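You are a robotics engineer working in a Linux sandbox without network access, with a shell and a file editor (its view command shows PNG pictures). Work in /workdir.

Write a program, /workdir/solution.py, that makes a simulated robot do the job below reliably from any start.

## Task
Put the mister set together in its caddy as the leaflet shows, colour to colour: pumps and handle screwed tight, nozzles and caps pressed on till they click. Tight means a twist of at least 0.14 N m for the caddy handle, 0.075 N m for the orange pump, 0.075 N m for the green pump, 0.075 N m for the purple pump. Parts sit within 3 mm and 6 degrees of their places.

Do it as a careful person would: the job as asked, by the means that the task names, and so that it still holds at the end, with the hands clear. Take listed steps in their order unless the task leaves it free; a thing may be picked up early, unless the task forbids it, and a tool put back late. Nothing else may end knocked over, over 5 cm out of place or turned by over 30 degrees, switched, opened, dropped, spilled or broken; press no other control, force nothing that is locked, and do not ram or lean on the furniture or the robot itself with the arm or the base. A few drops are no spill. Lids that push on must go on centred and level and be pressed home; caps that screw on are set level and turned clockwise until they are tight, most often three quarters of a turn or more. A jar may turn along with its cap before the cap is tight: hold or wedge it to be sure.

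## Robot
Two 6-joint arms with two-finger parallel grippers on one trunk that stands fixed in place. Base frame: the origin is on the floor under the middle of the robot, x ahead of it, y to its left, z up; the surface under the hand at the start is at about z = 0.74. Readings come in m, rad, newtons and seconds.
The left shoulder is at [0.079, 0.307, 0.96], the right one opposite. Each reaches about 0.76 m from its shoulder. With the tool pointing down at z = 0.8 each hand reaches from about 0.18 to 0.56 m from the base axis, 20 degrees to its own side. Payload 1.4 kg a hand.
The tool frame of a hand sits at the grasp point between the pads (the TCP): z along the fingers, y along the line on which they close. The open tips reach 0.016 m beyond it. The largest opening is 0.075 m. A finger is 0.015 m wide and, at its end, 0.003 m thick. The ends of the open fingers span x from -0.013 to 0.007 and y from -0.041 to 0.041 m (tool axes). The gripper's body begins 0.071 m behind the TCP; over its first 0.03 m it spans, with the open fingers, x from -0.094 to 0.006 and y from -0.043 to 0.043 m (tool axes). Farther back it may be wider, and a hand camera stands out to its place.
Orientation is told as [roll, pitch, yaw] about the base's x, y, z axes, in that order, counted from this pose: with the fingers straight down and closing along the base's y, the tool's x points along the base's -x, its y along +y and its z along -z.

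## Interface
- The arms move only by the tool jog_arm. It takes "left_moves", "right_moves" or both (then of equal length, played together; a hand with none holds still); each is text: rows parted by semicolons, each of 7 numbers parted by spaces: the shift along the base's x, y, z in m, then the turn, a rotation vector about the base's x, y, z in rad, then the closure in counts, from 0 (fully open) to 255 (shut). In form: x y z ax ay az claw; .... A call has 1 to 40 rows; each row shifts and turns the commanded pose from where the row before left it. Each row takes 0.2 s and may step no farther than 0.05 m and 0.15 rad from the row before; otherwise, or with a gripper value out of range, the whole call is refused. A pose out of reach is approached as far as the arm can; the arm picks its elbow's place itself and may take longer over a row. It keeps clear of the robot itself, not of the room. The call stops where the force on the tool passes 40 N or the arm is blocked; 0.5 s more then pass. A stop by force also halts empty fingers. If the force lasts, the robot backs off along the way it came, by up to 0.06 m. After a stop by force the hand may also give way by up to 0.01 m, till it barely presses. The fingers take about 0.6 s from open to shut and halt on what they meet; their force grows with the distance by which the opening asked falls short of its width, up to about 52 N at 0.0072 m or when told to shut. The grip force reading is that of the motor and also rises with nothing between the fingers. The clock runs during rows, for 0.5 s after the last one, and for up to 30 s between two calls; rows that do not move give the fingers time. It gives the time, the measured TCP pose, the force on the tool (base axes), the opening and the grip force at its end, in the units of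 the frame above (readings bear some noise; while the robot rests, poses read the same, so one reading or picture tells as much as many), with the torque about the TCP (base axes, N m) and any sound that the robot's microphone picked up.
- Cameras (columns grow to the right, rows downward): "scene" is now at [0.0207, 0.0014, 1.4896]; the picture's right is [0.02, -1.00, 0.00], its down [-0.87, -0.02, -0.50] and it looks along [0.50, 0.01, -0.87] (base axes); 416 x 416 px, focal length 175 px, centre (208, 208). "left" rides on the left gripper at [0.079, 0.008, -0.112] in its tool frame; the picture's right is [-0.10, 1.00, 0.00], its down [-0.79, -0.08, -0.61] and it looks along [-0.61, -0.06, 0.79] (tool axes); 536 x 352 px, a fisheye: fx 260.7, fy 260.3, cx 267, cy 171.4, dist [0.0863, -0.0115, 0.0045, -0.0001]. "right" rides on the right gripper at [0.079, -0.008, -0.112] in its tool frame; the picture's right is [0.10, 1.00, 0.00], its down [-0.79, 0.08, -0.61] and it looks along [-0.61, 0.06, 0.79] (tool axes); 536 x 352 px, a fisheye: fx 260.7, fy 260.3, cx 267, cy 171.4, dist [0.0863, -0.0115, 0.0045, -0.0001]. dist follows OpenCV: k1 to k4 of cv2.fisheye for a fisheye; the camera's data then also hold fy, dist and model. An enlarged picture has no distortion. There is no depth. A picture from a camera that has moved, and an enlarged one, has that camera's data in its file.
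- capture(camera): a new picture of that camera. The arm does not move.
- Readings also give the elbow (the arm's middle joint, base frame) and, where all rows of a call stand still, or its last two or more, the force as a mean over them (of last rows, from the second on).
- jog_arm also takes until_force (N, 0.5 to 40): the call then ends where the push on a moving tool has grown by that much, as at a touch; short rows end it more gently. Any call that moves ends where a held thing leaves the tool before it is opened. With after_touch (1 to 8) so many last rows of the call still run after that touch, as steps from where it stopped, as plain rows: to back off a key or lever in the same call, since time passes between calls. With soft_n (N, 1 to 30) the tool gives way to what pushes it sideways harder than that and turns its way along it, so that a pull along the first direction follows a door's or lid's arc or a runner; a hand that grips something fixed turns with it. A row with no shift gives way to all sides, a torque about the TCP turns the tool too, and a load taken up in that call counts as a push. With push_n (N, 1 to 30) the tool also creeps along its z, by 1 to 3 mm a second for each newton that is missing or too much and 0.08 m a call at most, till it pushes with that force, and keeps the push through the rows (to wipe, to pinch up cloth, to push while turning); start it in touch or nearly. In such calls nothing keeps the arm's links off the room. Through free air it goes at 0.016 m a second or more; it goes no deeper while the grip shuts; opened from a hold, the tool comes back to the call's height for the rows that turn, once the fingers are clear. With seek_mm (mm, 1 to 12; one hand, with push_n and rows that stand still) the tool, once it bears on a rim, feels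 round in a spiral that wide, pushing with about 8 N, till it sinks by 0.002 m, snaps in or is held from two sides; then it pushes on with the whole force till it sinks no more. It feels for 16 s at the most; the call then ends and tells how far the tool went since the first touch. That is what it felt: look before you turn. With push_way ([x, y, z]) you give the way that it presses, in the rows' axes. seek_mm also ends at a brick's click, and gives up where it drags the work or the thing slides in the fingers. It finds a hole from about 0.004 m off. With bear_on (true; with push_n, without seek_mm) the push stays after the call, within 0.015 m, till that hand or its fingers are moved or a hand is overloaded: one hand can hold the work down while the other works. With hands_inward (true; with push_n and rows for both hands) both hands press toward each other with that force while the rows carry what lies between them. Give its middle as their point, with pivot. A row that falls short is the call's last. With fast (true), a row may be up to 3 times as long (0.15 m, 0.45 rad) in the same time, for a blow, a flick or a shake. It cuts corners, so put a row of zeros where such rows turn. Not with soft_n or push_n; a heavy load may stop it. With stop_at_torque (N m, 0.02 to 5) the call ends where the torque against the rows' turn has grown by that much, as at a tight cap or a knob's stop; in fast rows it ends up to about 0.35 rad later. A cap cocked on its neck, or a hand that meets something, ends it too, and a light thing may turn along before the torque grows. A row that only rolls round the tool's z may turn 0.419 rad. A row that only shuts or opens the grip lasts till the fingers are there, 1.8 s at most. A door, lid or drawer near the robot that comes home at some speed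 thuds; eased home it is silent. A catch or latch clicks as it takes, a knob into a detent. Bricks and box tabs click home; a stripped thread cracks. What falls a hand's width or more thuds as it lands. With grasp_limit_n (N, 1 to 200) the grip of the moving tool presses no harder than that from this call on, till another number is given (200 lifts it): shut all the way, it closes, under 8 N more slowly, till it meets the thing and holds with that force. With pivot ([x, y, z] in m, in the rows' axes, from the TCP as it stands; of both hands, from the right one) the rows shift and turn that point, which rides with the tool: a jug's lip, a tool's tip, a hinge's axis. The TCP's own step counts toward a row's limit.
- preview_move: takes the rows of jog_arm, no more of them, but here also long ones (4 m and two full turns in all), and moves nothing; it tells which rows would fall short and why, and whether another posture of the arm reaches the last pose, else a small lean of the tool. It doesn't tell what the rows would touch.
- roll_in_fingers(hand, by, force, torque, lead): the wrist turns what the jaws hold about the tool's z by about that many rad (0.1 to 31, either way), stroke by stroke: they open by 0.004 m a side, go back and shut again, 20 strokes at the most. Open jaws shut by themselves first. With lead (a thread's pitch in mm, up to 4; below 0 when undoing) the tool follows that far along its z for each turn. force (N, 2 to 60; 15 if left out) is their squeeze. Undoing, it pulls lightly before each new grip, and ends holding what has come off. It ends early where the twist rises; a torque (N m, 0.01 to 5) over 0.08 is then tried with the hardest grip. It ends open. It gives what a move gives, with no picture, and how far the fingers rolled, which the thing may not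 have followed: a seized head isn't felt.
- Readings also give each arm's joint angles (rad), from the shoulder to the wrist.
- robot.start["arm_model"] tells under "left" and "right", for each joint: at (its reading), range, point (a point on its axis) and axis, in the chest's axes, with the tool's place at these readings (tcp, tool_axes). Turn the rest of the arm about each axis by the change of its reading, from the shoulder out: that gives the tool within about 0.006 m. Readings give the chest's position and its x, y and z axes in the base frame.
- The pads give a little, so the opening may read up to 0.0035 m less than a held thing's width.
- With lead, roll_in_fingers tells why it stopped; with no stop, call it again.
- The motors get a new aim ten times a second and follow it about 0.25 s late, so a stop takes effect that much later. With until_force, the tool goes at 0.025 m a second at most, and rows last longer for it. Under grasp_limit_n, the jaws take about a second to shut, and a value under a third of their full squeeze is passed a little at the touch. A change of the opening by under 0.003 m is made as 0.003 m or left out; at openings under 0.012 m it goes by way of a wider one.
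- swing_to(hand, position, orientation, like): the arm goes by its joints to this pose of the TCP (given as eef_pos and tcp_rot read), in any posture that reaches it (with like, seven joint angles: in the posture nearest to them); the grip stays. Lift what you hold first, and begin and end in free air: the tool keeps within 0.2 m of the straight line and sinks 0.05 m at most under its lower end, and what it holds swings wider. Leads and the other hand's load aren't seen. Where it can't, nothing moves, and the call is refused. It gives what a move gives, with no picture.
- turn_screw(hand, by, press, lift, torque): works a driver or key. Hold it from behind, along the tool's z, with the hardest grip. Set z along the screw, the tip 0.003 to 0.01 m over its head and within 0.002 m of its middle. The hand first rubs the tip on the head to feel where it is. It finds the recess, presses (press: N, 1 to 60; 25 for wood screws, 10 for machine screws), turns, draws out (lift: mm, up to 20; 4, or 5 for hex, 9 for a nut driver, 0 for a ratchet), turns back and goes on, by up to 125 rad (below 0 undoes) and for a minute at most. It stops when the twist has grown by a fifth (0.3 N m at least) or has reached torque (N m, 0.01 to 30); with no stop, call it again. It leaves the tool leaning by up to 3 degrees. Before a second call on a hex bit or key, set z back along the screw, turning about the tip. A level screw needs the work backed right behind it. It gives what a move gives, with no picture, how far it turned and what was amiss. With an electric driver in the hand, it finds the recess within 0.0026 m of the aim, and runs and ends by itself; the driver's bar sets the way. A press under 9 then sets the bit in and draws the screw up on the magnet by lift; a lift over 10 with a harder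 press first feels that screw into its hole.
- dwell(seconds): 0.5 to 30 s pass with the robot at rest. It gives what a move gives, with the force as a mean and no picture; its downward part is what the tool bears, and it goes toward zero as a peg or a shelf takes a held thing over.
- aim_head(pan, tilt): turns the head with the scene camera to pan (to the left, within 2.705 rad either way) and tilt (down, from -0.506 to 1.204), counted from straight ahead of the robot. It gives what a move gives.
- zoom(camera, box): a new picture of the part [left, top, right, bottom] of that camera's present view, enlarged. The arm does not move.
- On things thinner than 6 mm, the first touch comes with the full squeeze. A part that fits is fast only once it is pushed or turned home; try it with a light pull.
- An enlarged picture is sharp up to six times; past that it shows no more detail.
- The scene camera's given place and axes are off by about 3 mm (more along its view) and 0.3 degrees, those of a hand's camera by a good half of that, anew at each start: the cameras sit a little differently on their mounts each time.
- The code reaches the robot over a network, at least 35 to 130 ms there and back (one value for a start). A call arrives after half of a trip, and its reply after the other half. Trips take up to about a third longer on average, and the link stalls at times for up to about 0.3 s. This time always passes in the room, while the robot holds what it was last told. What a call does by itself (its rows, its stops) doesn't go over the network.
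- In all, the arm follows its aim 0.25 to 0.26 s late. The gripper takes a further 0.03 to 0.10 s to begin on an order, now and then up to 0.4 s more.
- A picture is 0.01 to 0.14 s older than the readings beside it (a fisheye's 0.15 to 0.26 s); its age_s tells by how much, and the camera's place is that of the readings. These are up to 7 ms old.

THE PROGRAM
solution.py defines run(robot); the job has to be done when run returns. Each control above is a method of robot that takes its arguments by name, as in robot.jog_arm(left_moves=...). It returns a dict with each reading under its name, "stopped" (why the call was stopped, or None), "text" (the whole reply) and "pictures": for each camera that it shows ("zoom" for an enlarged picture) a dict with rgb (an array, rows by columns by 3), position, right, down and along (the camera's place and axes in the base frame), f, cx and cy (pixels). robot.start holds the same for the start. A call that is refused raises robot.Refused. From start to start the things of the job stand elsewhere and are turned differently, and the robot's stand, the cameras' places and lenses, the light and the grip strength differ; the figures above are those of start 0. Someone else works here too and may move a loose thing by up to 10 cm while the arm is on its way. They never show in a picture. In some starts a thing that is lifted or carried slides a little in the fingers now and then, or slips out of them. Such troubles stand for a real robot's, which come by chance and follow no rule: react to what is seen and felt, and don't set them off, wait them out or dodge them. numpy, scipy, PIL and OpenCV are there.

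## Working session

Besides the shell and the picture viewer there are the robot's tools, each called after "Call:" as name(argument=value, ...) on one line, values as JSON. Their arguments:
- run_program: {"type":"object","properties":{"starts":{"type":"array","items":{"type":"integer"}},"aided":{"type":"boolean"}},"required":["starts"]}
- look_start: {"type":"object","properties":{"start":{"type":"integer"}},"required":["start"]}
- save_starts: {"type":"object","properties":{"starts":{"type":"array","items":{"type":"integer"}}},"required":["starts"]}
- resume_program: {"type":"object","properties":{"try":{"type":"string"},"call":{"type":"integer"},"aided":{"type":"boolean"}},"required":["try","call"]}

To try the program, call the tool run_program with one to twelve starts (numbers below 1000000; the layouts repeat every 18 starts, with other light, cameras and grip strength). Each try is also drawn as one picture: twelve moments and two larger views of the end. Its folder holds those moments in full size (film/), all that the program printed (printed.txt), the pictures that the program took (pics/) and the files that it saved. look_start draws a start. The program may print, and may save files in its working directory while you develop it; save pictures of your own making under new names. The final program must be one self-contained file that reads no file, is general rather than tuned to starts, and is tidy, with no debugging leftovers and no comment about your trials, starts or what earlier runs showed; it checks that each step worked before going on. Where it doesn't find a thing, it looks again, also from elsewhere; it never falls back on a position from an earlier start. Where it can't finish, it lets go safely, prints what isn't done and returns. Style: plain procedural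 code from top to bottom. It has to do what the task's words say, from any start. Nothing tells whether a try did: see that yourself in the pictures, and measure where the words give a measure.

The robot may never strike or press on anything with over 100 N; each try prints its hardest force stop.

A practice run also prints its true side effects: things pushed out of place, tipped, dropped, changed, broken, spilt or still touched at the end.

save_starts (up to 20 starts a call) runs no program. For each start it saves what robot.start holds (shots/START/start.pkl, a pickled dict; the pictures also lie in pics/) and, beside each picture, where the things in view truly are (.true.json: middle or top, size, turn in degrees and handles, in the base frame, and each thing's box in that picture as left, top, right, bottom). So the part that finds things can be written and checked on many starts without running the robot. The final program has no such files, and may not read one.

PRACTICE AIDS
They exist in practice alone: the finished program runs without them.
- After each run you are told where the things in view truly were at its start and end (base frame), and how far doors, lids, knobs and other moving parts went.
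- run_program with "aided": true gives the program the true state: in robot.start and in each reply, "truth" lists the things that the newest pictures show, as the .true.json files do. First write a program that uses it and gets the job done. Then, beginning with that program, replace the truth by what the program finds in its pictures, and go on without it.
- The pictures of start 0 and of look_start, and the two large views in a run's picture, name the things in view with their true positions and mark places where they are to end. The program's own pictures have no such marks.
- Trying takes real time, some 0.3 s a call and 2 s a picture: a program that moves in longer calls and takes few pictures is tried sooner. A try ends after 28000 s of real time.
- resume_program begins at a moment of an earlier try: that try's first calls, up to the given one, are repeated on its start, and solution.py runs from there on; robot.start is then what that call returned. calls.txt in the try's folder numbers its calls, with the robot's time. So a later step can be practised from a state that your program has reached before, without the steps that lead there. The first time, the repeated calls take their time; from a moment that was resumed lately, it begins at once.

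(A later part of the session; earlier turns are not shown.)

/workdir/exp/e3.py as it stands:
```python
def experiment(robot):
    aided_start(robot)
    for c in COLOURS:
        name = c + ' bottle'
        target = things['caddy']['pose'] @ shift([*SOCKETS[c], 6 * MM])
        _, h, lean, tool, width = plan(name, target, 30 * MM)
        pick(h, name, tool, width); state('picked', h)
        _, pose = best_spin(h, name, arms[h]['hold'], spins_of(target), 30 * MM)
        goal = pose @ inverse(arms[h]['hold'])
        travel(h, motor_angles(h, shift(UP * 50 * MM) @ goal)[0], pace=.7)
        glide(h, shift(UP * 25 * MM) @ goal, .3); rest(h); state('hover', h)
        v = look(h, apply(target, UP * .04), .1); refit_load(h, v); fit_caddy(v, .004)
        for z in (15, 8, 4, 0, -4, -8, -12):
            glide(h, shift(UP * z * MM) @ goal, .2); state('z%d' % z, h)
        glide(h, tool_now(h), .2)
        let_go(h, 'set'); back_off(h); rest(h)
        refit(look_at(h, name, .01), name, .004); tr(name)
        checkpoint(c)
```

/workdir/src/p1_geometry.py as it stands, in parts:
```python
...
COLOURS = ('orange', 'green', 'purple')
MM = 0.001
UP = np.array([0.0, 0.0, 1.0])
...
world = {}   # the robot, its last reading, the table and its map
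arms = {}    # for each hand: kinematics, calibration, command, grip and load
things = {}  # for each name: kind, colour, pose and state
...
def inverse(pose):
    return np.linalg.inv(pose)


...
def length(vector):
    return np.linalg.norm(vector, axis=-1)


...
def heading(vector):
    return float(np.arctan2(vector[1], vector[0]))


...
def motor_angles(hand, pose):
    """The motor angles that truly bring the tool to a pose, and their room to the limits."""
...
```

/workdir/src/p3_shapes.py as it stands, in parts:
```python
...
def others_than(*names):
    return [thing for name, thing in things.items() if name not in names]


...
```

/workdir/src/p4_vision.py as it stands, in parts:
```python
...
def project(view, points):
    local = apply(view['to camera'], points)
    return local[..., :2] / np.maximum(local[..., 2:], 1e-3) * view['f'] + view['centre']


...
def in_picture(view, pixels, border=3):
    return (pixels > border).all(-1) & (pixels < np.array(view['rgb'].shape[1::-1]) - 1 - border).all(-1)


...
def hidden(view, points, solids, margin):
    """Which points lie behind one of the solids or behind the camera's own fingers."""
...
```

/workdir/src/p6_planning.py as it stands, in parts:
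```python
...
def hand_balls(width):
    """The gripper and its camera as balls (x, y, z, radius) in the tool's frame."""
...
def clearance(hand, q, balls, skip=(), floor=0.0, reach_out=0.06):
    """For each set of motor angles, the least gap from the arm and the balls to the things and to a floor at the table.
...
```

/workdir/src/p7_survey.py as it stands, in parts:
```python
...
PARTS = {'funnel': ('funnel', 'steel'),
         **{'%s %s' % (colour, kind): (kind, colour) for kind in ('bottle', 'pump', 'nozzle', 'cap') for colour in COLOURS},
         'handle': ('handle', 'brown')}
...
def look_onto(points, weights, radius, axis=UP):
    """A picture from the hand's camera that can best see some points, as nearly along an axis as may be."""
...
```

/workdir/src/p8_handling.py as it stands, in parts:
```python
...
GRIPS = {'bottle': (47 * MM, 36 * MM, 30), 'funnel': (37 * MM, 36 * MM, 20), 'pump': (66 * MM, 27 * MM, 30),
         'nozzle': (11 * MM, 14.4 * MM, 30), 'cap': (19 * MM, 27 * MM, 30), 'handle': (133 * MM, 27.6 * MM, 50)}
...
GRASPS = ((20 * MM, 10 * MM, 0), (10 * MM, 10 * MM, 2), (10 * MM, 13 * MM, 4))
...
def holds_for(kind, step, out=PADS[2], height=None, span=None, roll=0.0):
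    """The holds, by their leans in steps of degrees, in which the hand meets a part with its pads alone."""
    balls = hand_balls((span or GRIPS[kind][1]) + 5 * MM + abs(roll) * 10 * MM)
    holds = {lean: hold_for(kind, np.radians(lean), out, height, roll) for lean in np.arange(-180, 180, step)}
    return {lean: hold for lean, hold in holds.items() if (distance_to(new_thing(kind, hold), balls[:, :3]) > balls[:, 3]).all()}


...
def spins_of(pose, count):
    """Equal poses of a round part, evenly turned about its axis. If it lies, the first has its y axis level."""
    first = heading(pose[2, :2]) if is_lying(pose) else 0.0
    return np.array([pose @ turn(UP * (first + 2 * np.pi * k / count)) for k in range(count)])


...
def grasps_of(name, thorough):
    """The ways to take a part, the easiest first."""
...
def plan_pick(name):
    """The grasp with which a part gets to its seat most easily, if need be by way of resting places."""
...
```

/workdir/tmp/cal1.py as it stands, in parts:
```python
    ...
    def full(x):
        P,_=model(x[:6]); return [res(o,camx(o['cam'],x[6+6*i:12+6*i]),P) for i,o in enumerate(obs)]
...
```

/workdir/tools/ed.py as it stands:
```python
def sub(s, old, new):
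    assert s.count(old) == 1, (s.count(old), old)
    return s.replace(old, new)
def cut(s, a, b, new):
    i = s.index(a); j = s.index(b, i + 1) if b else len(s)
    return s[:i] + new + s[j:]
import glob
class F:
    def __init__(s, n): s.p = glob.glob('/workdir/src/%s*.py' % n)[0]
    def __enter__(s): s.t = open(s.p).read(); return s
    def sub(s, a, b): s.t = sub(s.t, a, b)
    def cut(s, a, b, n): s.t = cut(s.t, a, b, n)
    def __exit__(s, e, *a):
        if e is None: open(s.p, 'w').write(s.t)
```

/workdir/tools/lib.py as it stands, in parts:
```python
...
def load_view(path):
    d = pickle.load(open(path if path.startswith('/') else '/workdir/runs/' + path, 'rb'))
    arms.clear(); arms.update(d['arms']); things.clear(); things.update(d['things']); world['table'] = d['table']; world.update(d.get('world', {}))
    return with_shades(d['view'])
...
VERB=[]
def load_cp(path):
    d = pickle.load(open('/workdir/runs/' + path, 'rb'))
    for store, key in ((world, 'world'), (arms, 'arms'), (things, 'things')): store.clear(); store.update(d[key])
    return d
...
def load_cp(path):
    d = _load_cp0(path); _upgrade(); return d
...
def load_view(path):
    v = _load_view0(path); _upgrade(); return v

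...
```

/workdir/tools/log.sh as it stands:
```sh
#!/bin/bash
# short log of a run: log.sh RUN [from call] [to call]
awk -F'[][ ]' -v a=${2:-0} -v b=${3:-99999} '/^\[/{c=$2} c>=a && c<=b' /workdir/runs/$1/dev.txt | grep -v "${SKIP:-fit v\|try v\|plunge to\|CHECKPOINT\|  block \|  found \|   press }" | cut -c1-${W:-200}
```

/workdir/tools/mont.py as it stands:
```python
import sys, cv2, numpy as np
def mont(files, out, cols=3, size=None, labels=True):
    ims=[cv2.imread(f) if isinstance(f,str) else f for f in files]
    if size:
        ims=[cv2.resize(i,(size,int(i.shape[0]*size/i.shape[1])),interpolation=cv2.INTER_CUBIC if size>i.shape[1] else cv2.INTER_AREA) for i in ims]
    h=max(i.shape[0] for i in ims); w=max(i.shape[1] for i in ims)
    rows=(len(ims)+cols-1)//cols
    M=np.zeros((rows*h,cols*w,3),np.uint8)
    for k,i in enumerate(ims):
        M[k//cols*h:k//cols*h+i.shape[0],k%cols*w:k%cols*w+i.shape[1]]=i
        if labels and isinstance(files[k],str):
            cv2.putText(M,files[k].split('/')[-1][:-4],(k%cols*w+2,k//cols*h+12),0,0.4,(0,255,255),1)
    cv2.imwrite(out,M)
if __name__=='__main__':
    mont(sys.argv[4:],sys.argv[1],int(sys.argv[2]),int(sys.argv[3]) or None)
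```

View /workdir/tmp/a.png

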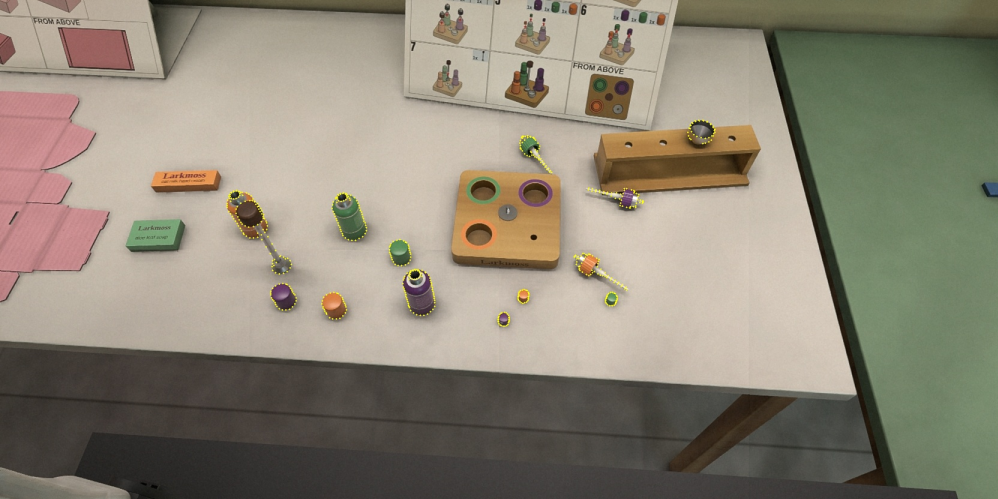

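```bash
cd /workdir && cat > tmp/h1.py <<'E'
import sys; sys.path.insert(0,'/workdir/tools')
from lib import *
import glob
run='050_start152'
for p in sorted(glob.glob('/workdir/runs/%s/v/*.pkl'%run)):
    v=load_view(p); n=int(p[-7:-4])
    if n<18 or n>60: continue
    pt=np.array([[.492,.398,.782]])
    print(n, v['camera'], v['rgb'].shape, v['eye']*1000, 'in pic', in_picture(v, project(v,pt))[0], project(v,pt)[0])
E
OMP_NUM_THREADS=1 python3 tmp/h1.py; grep -n "def hidden" -A28 src/p4_vision.py
```

```text
18 right (536, 536, 3) [ 577.54 -200.    955.58] in pic True [ 76.06 447.98]
19 scene (416, 416, 3) [  24.     4.7 1493.3] in pic False [-322.78  182.95]
20 scene (832, 1664, 3) [  27.35    4.68 1494.  ] in pic True [408.04 347.6 ]
21 left (536, 536, 3) [338.77 252.17 985.86] in pic False [609.74 377.83]
22 right (536, 536, 3) [ 382.75 -131.91  982.06] in pic False [641.29 522.54]
23 right (536, 536, 3) [ 562.73 -255.74 1054.2 ] in pic False [ 347.26 1017.45]
24 right (536, 536, 3) [ 473.77 -283.37  908.42] in pic False [3680.59  311.25]
25 right (536, 536, 3) [ 499.63 -280.04  891.77] in pic False [5769.92  190.04]
26 right (536, 536, 3) [369.85 -95.6  879.99] in pic False [581.85 327.11]
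27 right (536, 536, 3) [367.97 -93.28 853.31] in pic False [618.41 382.99]
28 right (536, 536, 3) [ 355.02 -100.11  874.14] in pic False [711.86 449.2 ]
29 scene (832, 1664, 3) [  27.35    4.68 1494.  ] in pic True [408.04 347.6 ]
30 left (536, 536, 3) [344.6  290.63 897.32] in pic False [905.55 138.39]
31 left (536, 536, 3) [366.63 285.2  891.09] in pic False [1118.99  -91.02]
32 left (536, 536, 3) [443.02 125.02 913.62] in pic False [ 92187.02 -59569.22]
33 left (536, 536, 3) [445.84 124.   885.77] in pic False [ 98695.2  -54194.63]
34 left (536, 536, 3) [434.28 127.73 905.01] in pic False [128063.17 -76887.89]
35 right (536, 536, 3) [275.77  -1.22 866.53] in pic True [374.75 480.53]
36 right (536, 536, 3) [296.87  22.08 866.78] in pic True [403.68 393.06]
37 right (536, 536, 3) [444.33 -91.64 889.19] in pic False [659.46 277.51]
38 right (536, 536, 3) [446.65 -90.46 862.97] in pic False [695.94 321.07]
39 right (536, 536, 3) [435.6  -99.94 880.29] in pic False [785.85 379.32]
40 scene (832, 1664, 3) [  27.35    4.68 1494.  ] in pic True [408.04 347.6 ]
41 left (536, 536, 3) [337.94 252.36 985.05] in pic False [608.13 379.44]
42 right (536, 536, 3) [ 381.94 -131.57  983.56] in pic False [642.8  527.51]
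43 left (536, 536, 3) [ 576.63  152.59 1006.67] in pic False [-145243.6  -164060.31]
44 right (536, 536, 3) [ 418.34 -244.    955.92] in pic False [ 26090.23 -19089.06]
45 right (536, 536, 3) [ 585.05 -383.84  970.91] in pic False [376.47 742.11]
46 right (536, 536, 3) [ 468.51 -129.3   904.07] in pic False [1503.44  812.28]
47 scene (832, 1664, 3) [  27.35    4.68 1494.  ] in pic True [408.04 347.6 ]
48 scene (832, 1664, 3) [  27.35    4.68 1494.  ] in pic True [408.04 347.6 ]
49 left (536, 536, 3) [338.95 250.5  984.95] in pic False [607.22 378.24]
50 right (536, 536, 3) [ 382.48 -133.47  985.87] in pic False [642.41 531.94]
51 left (536, 536, 3) [ 573.48  155.83 1005.61] in pic False [-141562.66 -165301.57]
52 right (536, 536, 3) [ 418.45 -241.68  955.73] in pic False [ 17606.03 -12575.84]
53 right (536, 536, 3) [ 585.06 -382.91  969.99] in pic False [383.68 740.34]
54 right (536, 536, 3) [ 401.27 -124.86  946.99] in pic False [1354.34  821.98]
55 scene (832, 1664, 3) [  27.35    4.68 1494.  ] in pic True [408.04 347.6 ]
56 scene (832, 1664, 3) [  27.35    4.68 1494.  ] in pic True [408.04 347.6 ]
57 left (536, 536, 3) [339.17 250.52 986.25] in pic False [608.27 380.95]
58 right (536, 536, 3) [ 382.82 -133.46  983.92] in pic False [643.17 523.11]
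59 left (536, 536, 3) [ 569.22  158.99 1005.18] in pic False [-137462.35 -164066.52]
60 right (536, 536, 3) [ 418.82 -240.57  954.89] in pic False [ 15931.23 -11337.26]
74:def hidden(view, points, solids, margin):
75-    """Which points lie behind one of the solids or behind the camera's own fingers."""
76-    ways = unit(view['eye'] - points)
77-    out = np.zeros(len(points), bool)
78-    for solid in solids:
79-        near = ~out & (length(np.cross(middle_of(solid) - points, ways)) < solid['extent'] + margin)
80-        if near.any():
81-            out[near] = (distance_to(solid, points[near, None] + ways[near, None] * SIGHT_STEPS[:, None]) < margin).any(1)
82-    if view['camera'] != 'scene':
83-        to_tool = inverse(tool_now(view['camera']))
84-        out |= behind_fingers(apply(to_tool, view['eye']), apply(to_tool, points), arms[view['camera']]['width'])
85-    return out
86-
87-
88-def visible_lines(view, pieces, pose, others):
89-    """The lines that a rigid group of pieces (kind, pose in the group) shows at a pose, in the group's frame."""
90-    own = [new_thing(kind, pose @ inner) for kind, inner in pieces]
91-    spacing = min(6 * length(pose[:3, 3] - view['eye']) / view['f'], own[0]['extent'] / 4)
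92-    points, tangents = [], []
93-    for kind, inner in pieces:
94-        local, tangent = outline(kind, apply(inverse(pose @ inner), view['eye']), spacing)
95-        points.append(apply(inner, local))
96-        tangents.append(tangent @ inner[:3, :3].T)
97-    points, tangents = np.vstack(points), np.vstack(tangents)
98-    placed = apply(pose, points)
99-    keep = in_picture(view, project(view, placed))
100-    keep[keep] = ~hidden(view, placed[keep], own, -0.15 * MM)
101-    keep[keep] = ~hidden(view, placed[keep], others, max(1.0 * MM, spacing / 3))
102-    return points[keep], tangents[keep]
```

```bash
cd /workdir && cat src/p1_geometry.py | sed -n 95,236p; ls runs/050_start149/cp_green_nozzle*
```

```text
def heading(vector):
    return float(np.arctan2(vector[1], vector[0]))


def level(yaw):
    return np.array([np.cos(yaw), np.sin(yaw), 0.0])


def tool_pose(position, yaw, tilt=0.0):
    """Fingers down, leaning towards yaw by tilt; the jaws close level and the camera is on the side away from yaw."""
    return shift(position) @ turn(UP * yaw) @ turn([0, -tilt, 0]) @ FINGERS_DOWN


def is_lying(pose):
    return abs(pose[2, 2]) < 0.8


def between(a, b, share):
    pose = turn(rotation_vector(b @ inverse(a)) * share) @ a
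    pose[:3, 3] = a[:3, 3] + (b[:3, 3] - a[:3, 3]) * share
    return pose


# ---------------------------------------------------------------- arm kinematics

JOINTS = [0, 1, 3, 4, 5, 6]
SQUARE = np.array([0, 0, np.pi / 2, np.pi / 2, np.pi / 2, 0])
MOST_DISPLACEMENT = 0.148


def build_arm(start, hand):
    model = start['arm_model'][hand]
    chest = np.array(start['chest position'])
    point = np.array(model['point'])[JOINTS] + chest
    axis = unit(np.array(model['axis'])[JOINTS])
    twist = np.zeros((6, 4, 4))
    for i in range(6):
        twist[i, :3, :3] = np.cross(np.eye(3), axis[i])
        twist[i, :3, 3] = np.cross(point[i], axis[i])
    tool = shift(np.array(model['tcp']) + chest)
    tool[:3, :3] = Rotation.from_matrix(np.array(model['tool_axes']).T).as_matrix()
    arm = dict(at=np.array(model['at'])[JOINTS], range=np.array(model['range'])[JOINTS], point=point, axis=axis,
               twist=twist, tool=tool)
    arm['square'] = chain(arm, SQUARE)
    upper, fore = np.diff(arm['square'][1][1:4], axis=0)
    arm['straight'] = SQUARE[2] - angle_between(upper * [1, 0, 1], fore * [1, 0, 1])
    return arm


def chain(arm, q):
    """The tool's pose and the joints' points and axes at the angles q, which may be a stack."""
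    q = np.asarray(q)
    pose = np.broadcast_to(np.eye(4), q.shape[:-1] + (4, 4))
    points, axes = [], []
    for i, twist in enumerate(arm['twist']):
        points.append(pose[..., :3, :3] @ arm['point'][i] + pose[..., :3, 3])
        axes.append(pose[..., :3, :3] @ arm['axis'][i])
        angle = (q[..., i] - arm['at'][i])[..., None, None]
        pose = pose @ (np.eye(4) + np.sin(angle) * twist + (1 - np.cos(angle)) * (twist @ twist))
    return pose @ arm['tool'], np.stack(points, -2), np.stack(axes, -2)


def jacobian(points, axes, point):
    """For each joint, the shift of a point and the turn that one rad of that joint gives."""
    return np.concatenate([np.cross(axes, point[..., None, :] - points), axes], -1)


def room_of(arm, q):
    """How far (rad) angles stay from every limit, the straight elbow included."""
    limits = np.minimum(q - arm['range'][:, 0], arm['range'][:, 1] - q).min(-1)
    return np.minimum(limits, (q[..., 2] - arm['straight']) / 2 - 0.03)


def link_angles(arm, pose):
    """The elbow-up angles for a pose or a stack of poses, and their room to the limits."""
    tool, point, axis = arm['square']
    wrist_in_tool = apply(inverse(tool), [point[5, 0], point[5, 1], point[4, 2]])
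    wrist = pose[..., :3, :3] @ wrist_in_tool + pose[..., :3, 3] - point[0]
    azimuth = np.arctan2(wrist[..., 1], wrist[..., 0])
    out = np.stack([np.cos(azimuth), np.sin(azimuth), 0 * azimuth], -1)
    along = pose[..., :3, 2]
    side = np.arcsin(np.clip((along * np.cross(UP, out)).sum(-1), -1, 1))
    pitch = np.arctan2((along * out).sum(-1), -along[..., 2])
    shoulder, upper, fore, drop = point[1] - point[0], point[2] - point[1], point[3] - point[2], point[3, 2] - point[4, 2]
    a, b = np.hypot(upper[0], upper[2]), np.hypot(fore[0], fore[2])
    r = length(wrist[..., :2]) - drop * np.sin(pitch) - shoulder[0]
    z = wrist[..., 2] + drop * np.cos(pitch) - shoulder[2]
    span, lean = np.hypot(r, z), np.arctan2(r, z)
    at_shoulder = np.arccos(np.clip((a * a + span * span - b * b) / (2 * a * span), -1, 1))
    at_wrist = np.arccos(np.clip((b * b + span * span - a * a) / (2 * b * span), -1, 1))
    q2 = lean - at_shoulder - np.arctan2(upper[0], upper[2])
    q3 = lean + at_wrist - np.arctan2(fore[0], fore[2]) + np.pi / 2 - q2
    x0 = -(np.cos(pitch)[..., None] * out + np.sin(pitch)[..., None] * UP)
    roll = np.arctan2((np.cross(x0, pose[..., :3, 0]) * along).sum(-1), (x0 * pose[..., :3, 0]).sum(-1))
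    q = np.stack([azimuth * np.sign(axis[0, 2]), q2, q3, np.pi - pitch - q2 - q3,
                  np.pi / 2 + side * np.sign(axis[4, 0]), -roll * np.sign(axis[5, 2])], -1)
    return q, np.minimum(room_of(arm, q), np.where(span < a + b, 1.0, a + b - span - 0.03))


def weight_torque(pose, points, axes):
    """Roughly the torque (N m) of the arm's own weight on each joint."""
    torque = np.zeros(axes.shape[:-1])
    centres = [(points[..., i, :] + points[..., i + 1, :]) / 2 for i in (1, 2, 3)]
    centres.append(points[..., 5, :] + 0.02 * pose[..., :3, 2])
    for centre, weight, joints in zip(centres, (14.0, 10.0, 8.0, 8.0), (2, 3, 4, 6)):
        lever = centre[..., None, :] - points[..., :joints, :]
        torque[..., :joints] += weight * (lever[..., 0] * axes[..., :joints, 1] - lever[..., 1] * axes[..., :joints, 0])
    return torque


def joint_error(arm, q, slack, errors):
    """Link angles less motor angles: fixed offsets, sag under weight, play on the side that slack tells, and angles
    that displace the tool as if the arm's base had moved, as far as the joints can."""
    pose, points, axes = chain(arm, q)
    slope = jacobian(points, axes, pose[..., :3, 3])
    move = errors[24:27] + np.cross(errors[27:30], pose[..., :3, 3] - arm['point'][0])
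    move = np.concatenate(np.broadcast_arrays(move, errors[27:30]), -1)
    angles = np.linalg.solve(slope @ slope.swapaxes(-1, -2) + 1e-9 * np.eye(6), slope @ move[..., None])[..., 0]
    angles /= np.maximum(np.abs(angles).max(-1, keepdims=True) / MOST_DISPLACEMENT, 1)
    return errors[:6] + errors[6:12] * weight_torque(pose, points, axes) - errors[12:18] * slack + angles


def motor_angles(hand, pose):
    """The motor angles that truly bring the tool to a pose, and their room to the limits."""
    arm = arms[hand]
    q, room = link_angles(arm, pose)
    motor = q
    for _ in range(4):
        motor = q - joint_error(arm, motor, 0.0, arm['errors'])
    return motor, np.minimum(room, room_of(arm, motor))


def tool_at(hand, q, slack=0.0, errors=None):
    """Where the tool truly is at these motor angles."""
    arm = arms[hand]
    return chain(arm, q + joint_error(arm, q, slack, arm['errors'] if errors is None else errors))[0]


def tool_now(hand):
    return tool_at(hand, arms[hand]['q'], arms[hand]['slack'])


runs/050_start149/cp_green_nozzle_665.pkl
runs/050_start149/cp_green_nozzle_729.pkl
runs/050_start149/cp_green_nozzle_743.pkl
runs/050_start149/cp_green_nozzle_753.pkl
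runs/050_start149/cp_green_nozzle_763.pkl
runs/050_start149/cp_green_nozzle_773.pkl
runs/050_start149/cp_green_nozzle_783.pkl
```

```bash
cd /workdir && cat src/p2_motion.py
```

```text
# ---------------------------------------------------------------- readings and motion

STIFFNESS = np.array([80.0, 80.0, 80.0, 10.5, 10.0, 10.0])         # N m per rad of each joint's servo
FRICTION_BAND = np.array([3.5, 11.0, 9.5, 6.0, 5.0, 6.0]) / 1000   # rad by which a moving joint trails its command
PLAY = 0.003
FULL_OPENING = 0.075


def read_pose(reading, hand):
    pose = shift(reading[hand + '_eef_pos'])
    pose[:3, :3] = Rotation.from_euler('xyz', reading[hand + '_tcp_rot']).as_matrix()
    return pose @ FINGERS_DOWN


def take_reading(reading):
    """Keep a reply: the motor angles, sharpened by the tool's pose, and the side on which each joint's play lies."""
    world['reading'] = reading
    for hand, arm in arms.items():
        q = np.array(reading[hand + '_joint angles'])[JOINTS]
        (pose, points, axes), seen = chain(arm, q), read_pose(reading, hand)
        weight = np.array([10.0, 10.0, 10.0, 2.0, 2.0, 2.0])
        gap = np.r_[seen[:3, 3] - pose[:3, 3], rotation_vector(seen @ inverse(pose))] * weight
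        slope = jacobian(points, axes, pose[:3, 3]) * weight
        q = q + np.linalg.solve(slope @ slope.T + np.eye(6), slope @ gap)
        arm['slack'] = np.clip(arm['slack'] + (q - arm.get('q', q)) / PLAY, -1, 1)
        arm['q'] = q
        arm['width'] = reading[hand + '_gripper_width']
        if arm['load']:
            things[arm['load']]['pose'] = tool_now(hand) @ arm['hold']
            arm['lost'] |= 'left the tool' in reading['text']
            arm['snapped'] |= 'snap' in reading['text'] or 'click' in reading['text']
    return reading


def relax(hand):
    """Set the command to where the arm is, after a move that ended early."""
    arm = arms[hand]
    arm['aim'] = np.clip(arm['q'], arm['range'][:, 0] + 0.02, arm['range'][:, 1] - 0.02)
    pose = arm['command'] = chain(arm, arm['aim'])[0]
    angles = Rotation.from_matrix((pose @ FINGERS_DOWN)[:3, :3]).as_euler('xyz')
    take_reading(world['robot'].swing_to(hand=hand, position=pose[:3, 3].tolist(), orientation=angles.tolist(),
                                         like=np.insert(arm['aim'], 2, 0.0).tolist()))


def send(hand, aims, **options):
    """Command a list of motor angles, a row for each, splitting steps that would be too long."""
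    arm = arms[hand]
    points = [arm['aim']]
    for aim in np.clip(aims, arm['range'][:, 0] + 0.012, arm['range'][:, 1] - 0.012):
        ends = chain(arm, np.array([points[-1], aim]))[0]
        size = max(length(ends[1, :3, 3] - ends[0, :3, 3]) / 0.044, length(rotation_vector(ends[1] @ inverse(ends[0]))) / 0.135,
                   np.abs(aim - points[-1]).max() / 0.2)
        points.extend(np.linspace(points[-1], aim, int(size) + 2)[1:])
    rows = []
    for pose in chain(arm, np.array(points[1:]))[0]:
        # The robot rounds its rows, so each row makes up for what the last one left over.
        move = np.round(pose[:3, 3] - arm['command'][:3, 3], 4)
        spin = np.round(rotation_vector(pose @ inverse(arm['command'])), 4)
        arm['command'] = shift(move) @ about(arm['command'][:3, 3], turn(spin)) @ arm['command']
        rows.append('%.4f %.4f %.4f %.4f %.4f %.4f %d' % (*move, *spin, arm['claw']))
    for first in range(0, len(rows), 40):
        reading = take_reading(world['robot'].jog_arm(**{hand + '_moves': ';'.join(rows[first:first + 40])}, **options))
        if reading['stopped'] or hand + ' hand out of reach' in reading['text']:
            relax(hand)
            raise Stopped('the %s arm stopped: %s' % (hand, reading['stopped'] or 'out of reach'), reading)
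    arm['aim'] = np.array(points[-1])
    return reading


def follow(hand, path, pace=1.0, learn=True, extra=0.0):
    """Move smoothly through motor angles, leading each joint by its friction. Pace 1 is about 0.17 m a second."""
    arm = arms[hand]
    corners = np.vstack([arm['q'], path])
    fine = np.vstack([np.linspace(a, b, 8, endpoint=False) for a, b in zip(corners, corners[1:])] + [corners[-1]])
    poses = chain(arm, fine)[0]
    cost = np.maximum(length(np.diff(poses[:, :3, 3], axis=0)) / 0.036,
                      length(rotation_vector(poses[1:] @ inverse(poses[:-1]))) / 0.115) / pace
    run_length = np.r_[0, np.cumsum(cost + 1e-9)]
    count = int(np.ceil(run_length[-1]))
    speeds = np.ones(1) if count < 2 else np.r_[0.5, np.ones(count - 1), 0.5, 0.2]
    marks = np.cumsum(speeds) / speeds.sum() * run_length[-1]
    points = np.array([np.interp(marks, run_length, fine[:, j]) for j in range(6)]).T
    way = np.clip(np.diff(np.vstack([arm['q'], points]), axis=0) / (0.001 * speeds[:, None]), -1, 1)
    before = arm['q']
    reading = send(hand, points + arm['band'] * way - arm['bias'] + extra)
    if learn:
        miss = np.clip(arm['q'] - points[-1], -0.02, 0.02) * (np.abs(arm['q'] - before) > 0.01) * (np.abs(way[-1]) == 1)
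        arm['bias'] = arm['bias'] + 0.25 * miss
        arm['band'] = np.clip(arm['band'] - 0.1 * miss * way[-1], 0.4 * FRICTION_BAND, 2.5 * FRICTION_BAND)
    return reading


def line(hand, start, goal):
    """Motor angles along the straight line between two poses."""
    count = int(max(length(goal[:3, 3] - start[:3, 3]) / 0.012, length(rotation_vector(goal @ inverse(start))) / 0.08)) + 1
    return motor_angles(hand, np.array([between(start, goal, (k + 1) / count) for k in range(count)]))


def glide(hand, goal, pace=0.5, **options):
    """Move the tool along a straight line to a pose."""
    path, room = line(hand, tool_now(hand), goal)
    if room[-1] < -0.035:
        raise Trouble('a pose is out of reach of the %s arm' % hand)
    return follow(hand, path, pace, **options)


def rest(hand, rows=1, **options):
    return send(hand, [arms[hand]['aim']] * rows, **options)


def open_to(hand, width):
    arms[hand]['claw'] = int(np.clip(round(255 * (1 - width / FULL_OPENING)), 0, 255))
    rest(hand, 2)


def shut_on(hand, span):
    """Whether the fingers stand as far apart as they would on something of this width."""
    return abs(arms[hand]['width'] + 1.5 * MM - span) < 4.5 * MM


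def squeeze(hand, force, span=None):
    """Shut the fingers with a limited force. Tells whether they stop at the width that is expected."""
    arms[hand]['claw'] = 255
    rest(hand, 4, grasp_limit_n=force)
    if span and not shut_on(hand, span):
        say('   width %.1f' % (arms[hand]['width'] * 1000))
        rest(hand, 4)
        say('   width %.1f' % (arms[hand]['width'] * 1000))
    return not span or shut_on(hand, span)


def descent(hand, goal, drop):
    """Motor angles straight down to a pose, 3 mm apart."""
    heights = np.linspace(drop, 0, int(round(drop / (3 * MM))) + 1)
    return motor_angles(hand, np.array([shift(UP * height) @ goal for height in heights]))[0]


def lead_down(hand, goal):
    """By how much the command must lead the joints against their friction on the way down to a pose."""
    path = descent(hand, goal, 12 * MM)
    return FRICTION_BAND * np.clip((path[-1] - path[0]) / 0.004, -1, 1) * [0, 1, 1, 1, 0, 0]


def plunge(hand, goal, drop, lead):
    """Rise above a pose and come straight down to it without a halt, so that no joint sticks."""
    path = descent(hand, goal, drop)
    return send(hand, [path[0] - lead, path[0] - lead, path[0] + lead / 2, *(path[1:] + lead)])


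def bearing(hand, q, point, force):
    """By how much the command must lead the motor angles q for a point of the tool to bear down with a force."""
    torque = jacobian(*chain(arms[hand], q)[1:], apply(tool_at(hand, q), point))[:, :3] @ (-UP * force)
    return torque * (1 / STIFFNESS + arms[hand]['errors'][6:12])


def sink(hand, depth, point, force):
    """Go on straight down from where the command stands, then bear down with a force at a point of the tool."""
    arm = arms[hand]
    start = tool_now(hand)
    depths = np.linspace(0, depth, int(abs(depth) / (2.5 * MM)) + 2)
    path = motor_angles(hand, np.array([shift(-UP * d) @ start for d in depths]))[0]
    aims = arm['aim'] + path[1:] - path[0]
    load = bearing(hand, path[-1], point, force)
    return send(hand, [*aims, *np.linspace(aims[-1], aims[-1] + load, int(force / 3) + 2)[1:]])
```

```bash
cd /workdir && cat > tmp/h2.py <<'E'
import sys; sys.path.insert(0,'/workdir/tools')
from lib import *
VERB.append(1)
for cp in ('665','729'):
    load_cp('050_start149/cp_green_nozzle_%s.pkl'%cp)
    name='green nozzle'; t=things[name]
    print(cp, t['pose'][:3,3], 'rack', things['rack']['pose'][:3,3], np.degrees(heading(things['rack']['pose'][:,0])), 'table', world['table'], arms['right']['point'][0])
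    gs=grasps_of(name,True); print(len(gs),[(round(g['cost']),round(np.degrees(np.arctan2(g['hold'][0,2],-g['hold'][2,2]))),round(g['hold'][1,2],2)) for g in gs[:8]])
    # brute force: lean, yaw, roll
    res=[]
    spins=spins_of(t['pose'],120)
    for roll in (-.5,-.4,-.27,-.14,0,.14,.27,.4,.5):
        holds=holds_for('nozzle',2.5,13*MM,None,14.4*MM,roll)
        best=(-9,)
        for lean,h in holds.items():
            tools=spins@inverse(h)
            q,room=motor_angles('right',tools)
            ok=(room>-.03)&(tools[:,2,2]<-.3)
            if not ok.any(): continue
            balls=hand_balls(24*MM)
            low=(tools[:, 2, :3] @ balls[:, :3].T - balls[:, 3]).min(1) + tools[:, 2, 3]-world['table']
            gap=np.full(len(q),-1.); gap[ok]=clearance('right',q[ok],balls,[name],-10*MM,12*MM)
            sc=np.minimum(np.minimum(gap*1000,low*1000+1),room*50); k=np.argmax(sc)
            if sc[k]>best[0]: best=(sc[k],lean,gap[k]*1000,low[k]*1000,room[k],q[k])
        print(roll,best)
E
OMP_NUM_THREADS=1 python3 tmp/h2.py
```

```text
665 [ 0.72 -0.47  0.74] rack [ 0.58 -0.36  0.74] -16.413490760103162 table 0.7414050498075138 [ 0.06 -0.3   0.92]
3 [(14, -51, np.float64(-0.21)), (29, -53, np.float64(0.0)), (31, -46, np.float64(-0.2))]
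-0.5 (np.float64(0.29204955195638505), np.float64(47.5), np.float64(1.7079236749201823), np.float64(-0.707950448043615), np.float64(0.15790287765051395), array([-0.19,  1.4 ,  0.62,  0.35,  1.92,  0.82]))
-0.4 (np.float64(0.9858000222350274), np.float64(47.5), np.float64(2.06960584192116), np.float64(-0.014199977764972616), np.float64(0.1267905024848657), array([-0.19,  1.43,  0.55,  0.39,  1.93,  0.72]))
-0.27 (np.float64(1.7806071828633945), np.float64(47.5), np.float64(1.7806071828633945), np.float64(1.01076732330585), np.float64(0.07185006881295122), array([-0.18,  1.48,  0.44,  0.45,  1.93,  0.59]))
-0.14 (np.float64(0.9467657979280633), np.float64(50.0), np.float64(2.5337612066334003), np.float64(1.9682447336940578), np.float64(0.018935315958561266), array([-0.15,  1.45,  0.49,  0.43,  2.08,  0.6 ]))
0 (np.float64(2.0010847341499702), np.float64(52.5), np.float64(2.0010847341499702), np.float64(1.390787115276959), np.float64(0.09264547410276561), array([-0.33,  1.48,  0.49,  0.36,  1.15, -0.38]))
0.14 (np.float64(2.9678671063318998), np.float64(50.0), np.float64(5.586338410519094), np.float64(1.9678671063318998), np.float64(0.09381570995550151), array([-0.31,  1.47,  0.49,  0.39,  1.22, -0.48]))
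0.27 (np.float64(2.0104185818835543), np.float64(47.5), np.float64(8.292223313858385), np.float64(1.0104185818835543), np.float64(0.058442471135395996), array([-0.28,  1.5 ,  0.42,  0.47,  1.28, -0.57]))
0.4 (np.float64(1.278565873010228), np.float64(45.0), np.float64(3.0611531207859546), np.float64(0.27856587301022806), np.float64(0.031502893931272646), array([-0.26,  1.51,  0.36,  0.52,  1.39, -0.61]))
0.5 (np.float64(0.6132824662815608), np.float64(45.0), np.float64(9.588812833566376), np.float64(-0.3867175337184392), np.float64(0.015048270229781197), array([-0.27,  1.52,  0.33,  0.56,  1.31, -0.8 ]))
729 [ 0.72 -0.46  0.74] rack [ 0.58 -0.36  0.74] -16.421156764977937 table 0.7414050498075138 [ 0.06 -0.3   0.92]
2 [(25, -49, np.float64(-0.2)), (32, -46, np.float64(-0.2))]
-0.5 (np.float64(0.24601184646144603), np.float64(47.5), np.float64(0.3712468160401543), np.float64(-0.753988153538554), np.float64(0.18878181500984761), array([-0.18,  1.37,  0.68,  0.32,  1.93,  0.82]))
-0.4 (np.float64(0.9398448911352988), np.float64(47.5), np.float64(2.4240986364256027), np.float64(-0.06015510886470121), np.float64(0.13273133334799583), array([-0.17,  1.42,  0.57,  0.4 ,  1.97,  0.77]))
-0.27 (np.float64(1.9650405567611653), np.float64(47.5), np.float64(1.975715141720933), np.float64(0.9650405567611653), np.float64(0.075926619605522), array([-0.16,  1.48,  0.45,  0.46,  1.98,  0.65]))
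-0.14 (np.float64(0.16799185560050986), np.float64(50.0), np.float64(0.16799185560050986), np.float64(1.9227019152898706), np.float64(0.09189323771387667), array([-0.14,  1.47,  0.48,  0.41,  2.05,  0.56]))
0 (np.float64(2.3467154162353223), np.float64(52.5), np.float64(5.935260604945758), np.float64(1.3467154162353223), np.float64(0.0740840170211961), array([-0.33,  1.5 ,  0.45,  0.41,  1.11, -0.42]))
0.14 (np.float64(2.9199891713831407), np.float64(50.0), np.float64(9.436351176916622), np.float64(1.9199891713831407), np.float64(0.09238993794551706), array([-0.31,  1.47,  0.49,  0.42,  1.18, -0.52]))
0.27 (np.float64(1.962678040719811), np.float64(47.5), np.float64(10.93819533625339), np.float64(0.962678040719811), np.float64(0.07696582566036006), array([-0.29,  1.48,  0.45,  0.46,  1.24, -0.61]))
0.4 (np.float64(1.2309859804843217), np.float64(45.0), np.float64(10.211321748875616), np.float64(0.23098598048432173), np.float64(0.028834462715705417), array([-0.27,  1.51,  0.36,  0.55,  1.31, -0.7 ]))
0.5 (np.float64(0.5659121576654371), np.float64(45.0), np.float64(9.549588353987106), np.float64(-0.4340878423345629), np.float64(0.034041054668355636), array([-0.27,  1.51,  0.37,  0.55,  1.27, -0.85]))
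```

```bash
cd /workdir && grep -n "def start_up" -A22 src/p5_calibration.py; python3 - <<'E'
import sys; sys.path.insert(0,'tools')
from ed import F
with F('p7') as f:
    f.sub("""    return feet[~hidden(view, feet + UP * height, others_than(name), 0.0)][:5 + 3 * fallen]""",
"""    alike = [other for other in others_than(name) if colour not in COLOURS or other['colour'] in (colour, None)]
    return feet[~hidden(view, feet + UP * height, alike, 0.0)][:5 + 3 * fallen]""")
    f.sub("""    del things[name]
    world['fallen'].add(name)
""","""    del things[name]
    world['fallen'].add(name)
    world['searched'][name].clear()
""")
    f.sub("""    \"\"\"Look for a part with the hands' cameras, at the likeliest points first.\"\"\"
""","""    \"\"\"Look for a part with the hands' cameras, at the likeliest points first, and less so where it has been sought before.\"\"\"
    for spot in world['searched'][name]:
        weights = weights * np.where(length(points - spot) < 0.07, 0.25, 1)
""")
    f.sub("""        view = look_onto(points[near], weights[near], 0.13)
""","""        world['searched'][name].append(np.average(points[near], 0, weights[near]))
        view = look_onto(points[near], weights[near], 0.13)
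""")
with F('p8') as f:
    f.sub("""    width = GRIPS[things[name]['kind']][1] + GRASPS[0][0]""","""    width = GRIPS[things[name]['kind']][1] + GRASPS[1][0]""")
    f.sub("for roll in (-0.27, 0.27)]","for roll in (-0.27, -0.14, 0.14, 0.27)]")
E
```

```text
15:def start_up(robot):
16-    start = robot.start
17-    for store in (world, arms, things):
18-        store.clear()
19-    world.update({'robot': robot, 'lens': dict(start['pictures']), 'scene fix': np.eye(4), 'table': 0.74, 'whites': {},
20-                  'fallen': set(), 'facing': turn(UP * heading(start['pictures']['scene']['along']))})
21-    for hand in HANDS:
22-        arms[hand] = build_arm(start, hand)
23-        arms[hand].update(errors=USUAL_ERRORS.copy(), slack=np.zeros(6), band=FRICTION_BAND.copy(), bias=np.zeros(6),
24-                          claw=0, load=None, goal=np.eye(4), barred=[],
25-                          mount=inverse(read_pose(start, hand)) @ camera_pose(start['pictures'][hand]))
26-    take_reading(start)
27-    for arm in arms.values():
28-        arm['aim'], arm['command'] = arm['q'].copy(), chain(arm, arm['q'])[0]
29-
30-
31-def standing_at(place, height):
32-    return shift([place[0], place[1], height]) @ turn(UP * place[2])
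33-
34-
35-def set_caddy(pose):
36-    """Put the caddy, and all that has been set into it, at a pose."""
37-    motion = pose @ inverse(things['caddy']['pose'])
```

```bash
cd /workdir && python3 - <<'E'
import sys; sys.path.insert(0,'tools')
from ed import F
with F('p5') as f:
    f.sub("""                  'fallen': set(), 'facing'""","""                  'fallen': set(), 'searched': {name: [] for name in PARTS},
                  'facing'""")
E
cat >> tools/lib.py <<'E'
_upgrade1 = _upgrade
def _upgrade():
    _upgrade1(); world.setdefault('searched', {n: [] for n in PARTS})
E
(OMP_NUM_THREADS=1 python3 tmp/e3.py tmp/a.png runs/050_start14* > tmp/o1.txt 2>&1 &  OMP_NUM_THREADS=1 python3 tmp/e3.py tmp/b.png runs/050_start15* > tmp/o2.txt 2>&1; wait); cat tmp/o1.txt tmp/o2.txt
cat > tmp/h3.py <<'E'
import sys,time; sys.path.insert(0,'/workdir/tools')
from lib import *
VERB.append(1)
for cp in ('665','729'):
    load_cp('050_start149/cp_green_nozzle_%s.pkl'%cp); t=time.time()
    try: plan_pick('green nozzle')
    except Trouble as e: print(e)
    print(time.time()-t)
E
OMP_NUM_THREADS=1 python3 tmp/h3.py
```

```text
art144 least margin 21 ['orange pump missing']
art145 least margin 35 []
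art146 least margin -92 ['handle missing']
art147 least margin 61 []
art148 least margin 50 []
art149 least margin 22 []
art150 least margin 69 []
art151 least margin 64 []
art152 least margin 73 []
art153 least margin 56 []
art154 least margin 44 ['purple pump missing']
art155 least margin 47 []
 plan green nozzle right lean -52 span 14 roll -0.11 open 24 grasp 18.9 total 23.7
0.6873834133148193
 plan green nozzle right lean -52 span 14 roll -0.11 open 24 grasp 24.3 total 29.0
0.6931829452514648
```

```bash
cd /workdir && export SKIP='fit v\|plunge\|press\|try v\|block\|stroke\|CHECKP\|reach miss\|found\|fence'; W=190 tools/log.sh 050_start155 | grep -B8 -A3 "TROUBLE" | cut -c1-190 | head -70; echo; W=190 tools/log.sh 050_start148 | grep -B4 -A4 "TROUBLE" | cut -c1-250
```

```text
[297 512s]   inspect orange pump off [0.06 0.16 6.79] tilt 0.8 share 0.91
[312 543s]   inspect orange pump off [ 0.03 -0.01  4.99] tilt 0.8 share 0.92
[327 574s]   inspect orange pump off [0.05 0.09 3.44] tilt 0.7 share 0.90
[342 606s]   inspect orange pump off [0.15 0.07 1.98] tilt 1.0 share 0.93
[357 640s]   inspect orange pump off [0.11 0.06 0.95] tilt 0.8 share 0.90
[372 673s]   inspect orange pump off [ 0.01 -0.08  0.62] tilt 1.1 share 0.90
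[375 676s] DONE orange pump (array([ 37., -40.,  50.]), 0, [0.463, 0.229, 0.76], 88.0) cpu 48
[380 690s]  plan purple pump left lean 88 span 3 roll 0.00 open 13 grasp 8.8 total 27.8
[391 720s] TROUBLE the purple pump is not in the hand as it should be ['attempt', 'put_in', 'put_in', 'pick', 'check_load']
[403 735s]  put: cost 10.3 [466.88  81.31 755.12] [-0.98 -0.22  0.  ]
[413 759s] TROUBLE the purple pump is not where it was ['attempt', 'put_in', 'put_in', 'put_down', 'refit_resting']
[429 781s]  plan green pump right lean -70 span 27 roll 0.00 open 47 grasp 2.8 total 8.6
[433 788s]  plan green pump left lean 70 span 27 roll 0.00 open 47 grasp 0.5 total 10.5
[444 813s]  put: cost 11.1 seat [-0. -0.  1.]
--
[470 862s]   inspect green pump off [ 0.03 -0.26  5.9 ] tilt 0.6 share 0.75
[485 893s]   inspect green pump off [ 0.03 -0.09  5.23] tilt 0.9 share 0.80
[500 924s]   inspect green pump off [ 0.03 -0.19  4.01] tilt 0.9 share 0.87
[515 956s]   inspect green pump off [0.21 0.16 2.12] tilt 1.2 share 0.86
[530 989s]   inspect green pump off [ 0.12 -0.06  1.21] tilt 0.9 share 0.81
[545 1022s]   inspect green pump off [0.18 0.12 0.63] tilt 0.9 share 0.82
[548 1025s] DONE green pump (array([-41., -38.,  50.]), 0, [0.463, 0.229, 0.76], 88.0) cpu 77
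[553 1039s]  plan purple pump left lean 102 span 3 roll 0.00 open 13 grasp 12.9 total 32.3
[564 1069s] TROUBLE the purple pump is not in the hand as it should be ['attempt', 'put_in', 'put_in', 'pick', 'check_load']
[576 1083s]  put: cost 11.2 [372.4  -75.6  755.12] [0.91 0.41 0.  ]
[587 1112s] TROUBLE the purple pump is not where it was ['attempt', 'put_in', 'put_in', 'put_down', 'refit_resting']
[603 1138s]  plan purple pump left lean 98 span 3 roll 0.00 open 13 grasp 13.5 total 32.8
[614 1166s]  put: cost 19.3 [394.8  -34.11 755.12] [0.67 0.74 0.  ]
[625 1195s]  plan purple pump left lean -70 span 27 roll 0.00 open 47 grasp 1.8 total 7.7

[99 183s]   attempt funnel 0 correction 0.0 0.0
[110 202s]   inspect funnel off [ 0.15 -0.04  0.43] tilt 0.7 share 0.62
[110 202s] DONE funnel (array([-21., -51.,  10.]), 0, [0.526, -0.06, 0.76], -67.0) cpu 31
[119 208s]  plan purple bottle left lean -50 span 36 roll 0.00 open 56 grasp 2.1 total 5.5
[120 211s] TROUBLE no clear way for the left arm ['attempt', 'put_in', 'put_in', 'pick', 'grasp', 'hover_at', 'travel']
[128 211s]  plan green bottle right lean -40 span 36 roll 0.00 open 56 grasp 1.4 total 3.5
[138 232s]  put: cost 2.1 seat [-0. -0.  1.]
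[141 237s]   attempt green bottle 0 correction 0.0 0.0
[154 259s]   inspect green bottle off [ 0.02  0.18 -0.65] tilt 0.2 share 0.91
```

```bash
cd /workdir && SKIP='plunge\|press\|try v\|block\|stroke\|CHECKP\|found\|fence' W=150 tools/log.sh 050_start155 376 428 | awk '!/fit v/ || c[$4]++<3' | head -50
```

```text
[380 690s]  plan purple pump left lean 88 span 3 roll 0.00 open 13 grasp 8.8 total 27.8
[385 711s]   fit v68 l pump 0.56 n101 [-0.3 -1.6  0.4] [0.  0.5 2.1]
[386 715s]    reach miss [0.69 1.64 0.35]
[387 716s]    reach miss [-0.27 -1.2   0.8 ]
[391 720s]   fit v69 l pump 0.28 n141 [-0.6 -0.3 -0.6] [ 0.  -0.1 -0.4]
[391 720s]   fit v69 l pump 0.36 n140 [-1.2  5.7  1.5] [ 0.1  2.  -1. ]
[391 720s]   fit v69 l pump 0.29 n136 [ 2.9  6.7 -1.3] [0.8 5.1 1.6]
[391 720s] TROUBLE the purple pump is not in the hand as it should be ['attempt', 'put_in', 'put_in', 'pick', 'check_load']
[394 726s]   fit v70 l pump 0.16 n119 [-0.3  0.9 -0.2] [-0.   0.5  0.3]
[394 726s]   fit v70 l pump 0.13 n121 [ 0.6 -3.   5.5] [-0.  -1.   0.4]
[394 726s]   fit v70 l pump 0.12 n123 [-1.8 -0.2 -3.3] [-0.   3.5  0.1]
[403 735s]   fit v71 s caddy 0.99 n99 [-0.6  0.4  0. ] [ 0. -0.  0.]
[403 735s]   fit v71 s rack 0.97 n121 [-0. -0.  0.] [ 0.  0. -0.]
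[403 735s]   fit v71 s leaflet 0.95 n95 [-0.1 -3.   0. ] [-0.  0.  0.]
[403 735s]  put: cost 10.3 [466.88  81.31 755.12] [-0.98 -0.22  0.  ]
[406 746s]   fit v72 l pump 0.02 n139 [0.1 1.5 0.1] [-0.   0.  -0.2]
[406 746s]   fit v72 l pump 0.05 n135 [0.5 0.7 4.4] [-0.   2.5 -0.2]
[406 746s]   fit v72 l pump 0.00 n133 [0. 0. 0.] [-0. -0. -0.]
[413 759s]   fit v73 l pump 0.00 n137 [-0. -0.  0.] [0. 0. 0.]
[413 759s] TROUBLE the purple pump is not where it was ['attempt', 'put_in', 'put_in', 'put_down', 'refit_resting']
[425 769s]   fit v74 s caddy 0.99 n99 [ 0. -0.  0.] [-0. -0.  0.]
[425 769s]   fit v74 s rack 0.97 n121 [ 0. -0.  0.] [ 0.  0. -0.]
[425 769s]   fit v74 s leaflet 0.94 n95 [ 0. -0. -0.] [ 0.  0. -0.]
```

```bash
cd /workdir && python3 tools/mont.py tmp/a.png 3 400 runs/050_start155/v/0{67,68,69,70,72,73}.jpg
```

```text
(no output)
```

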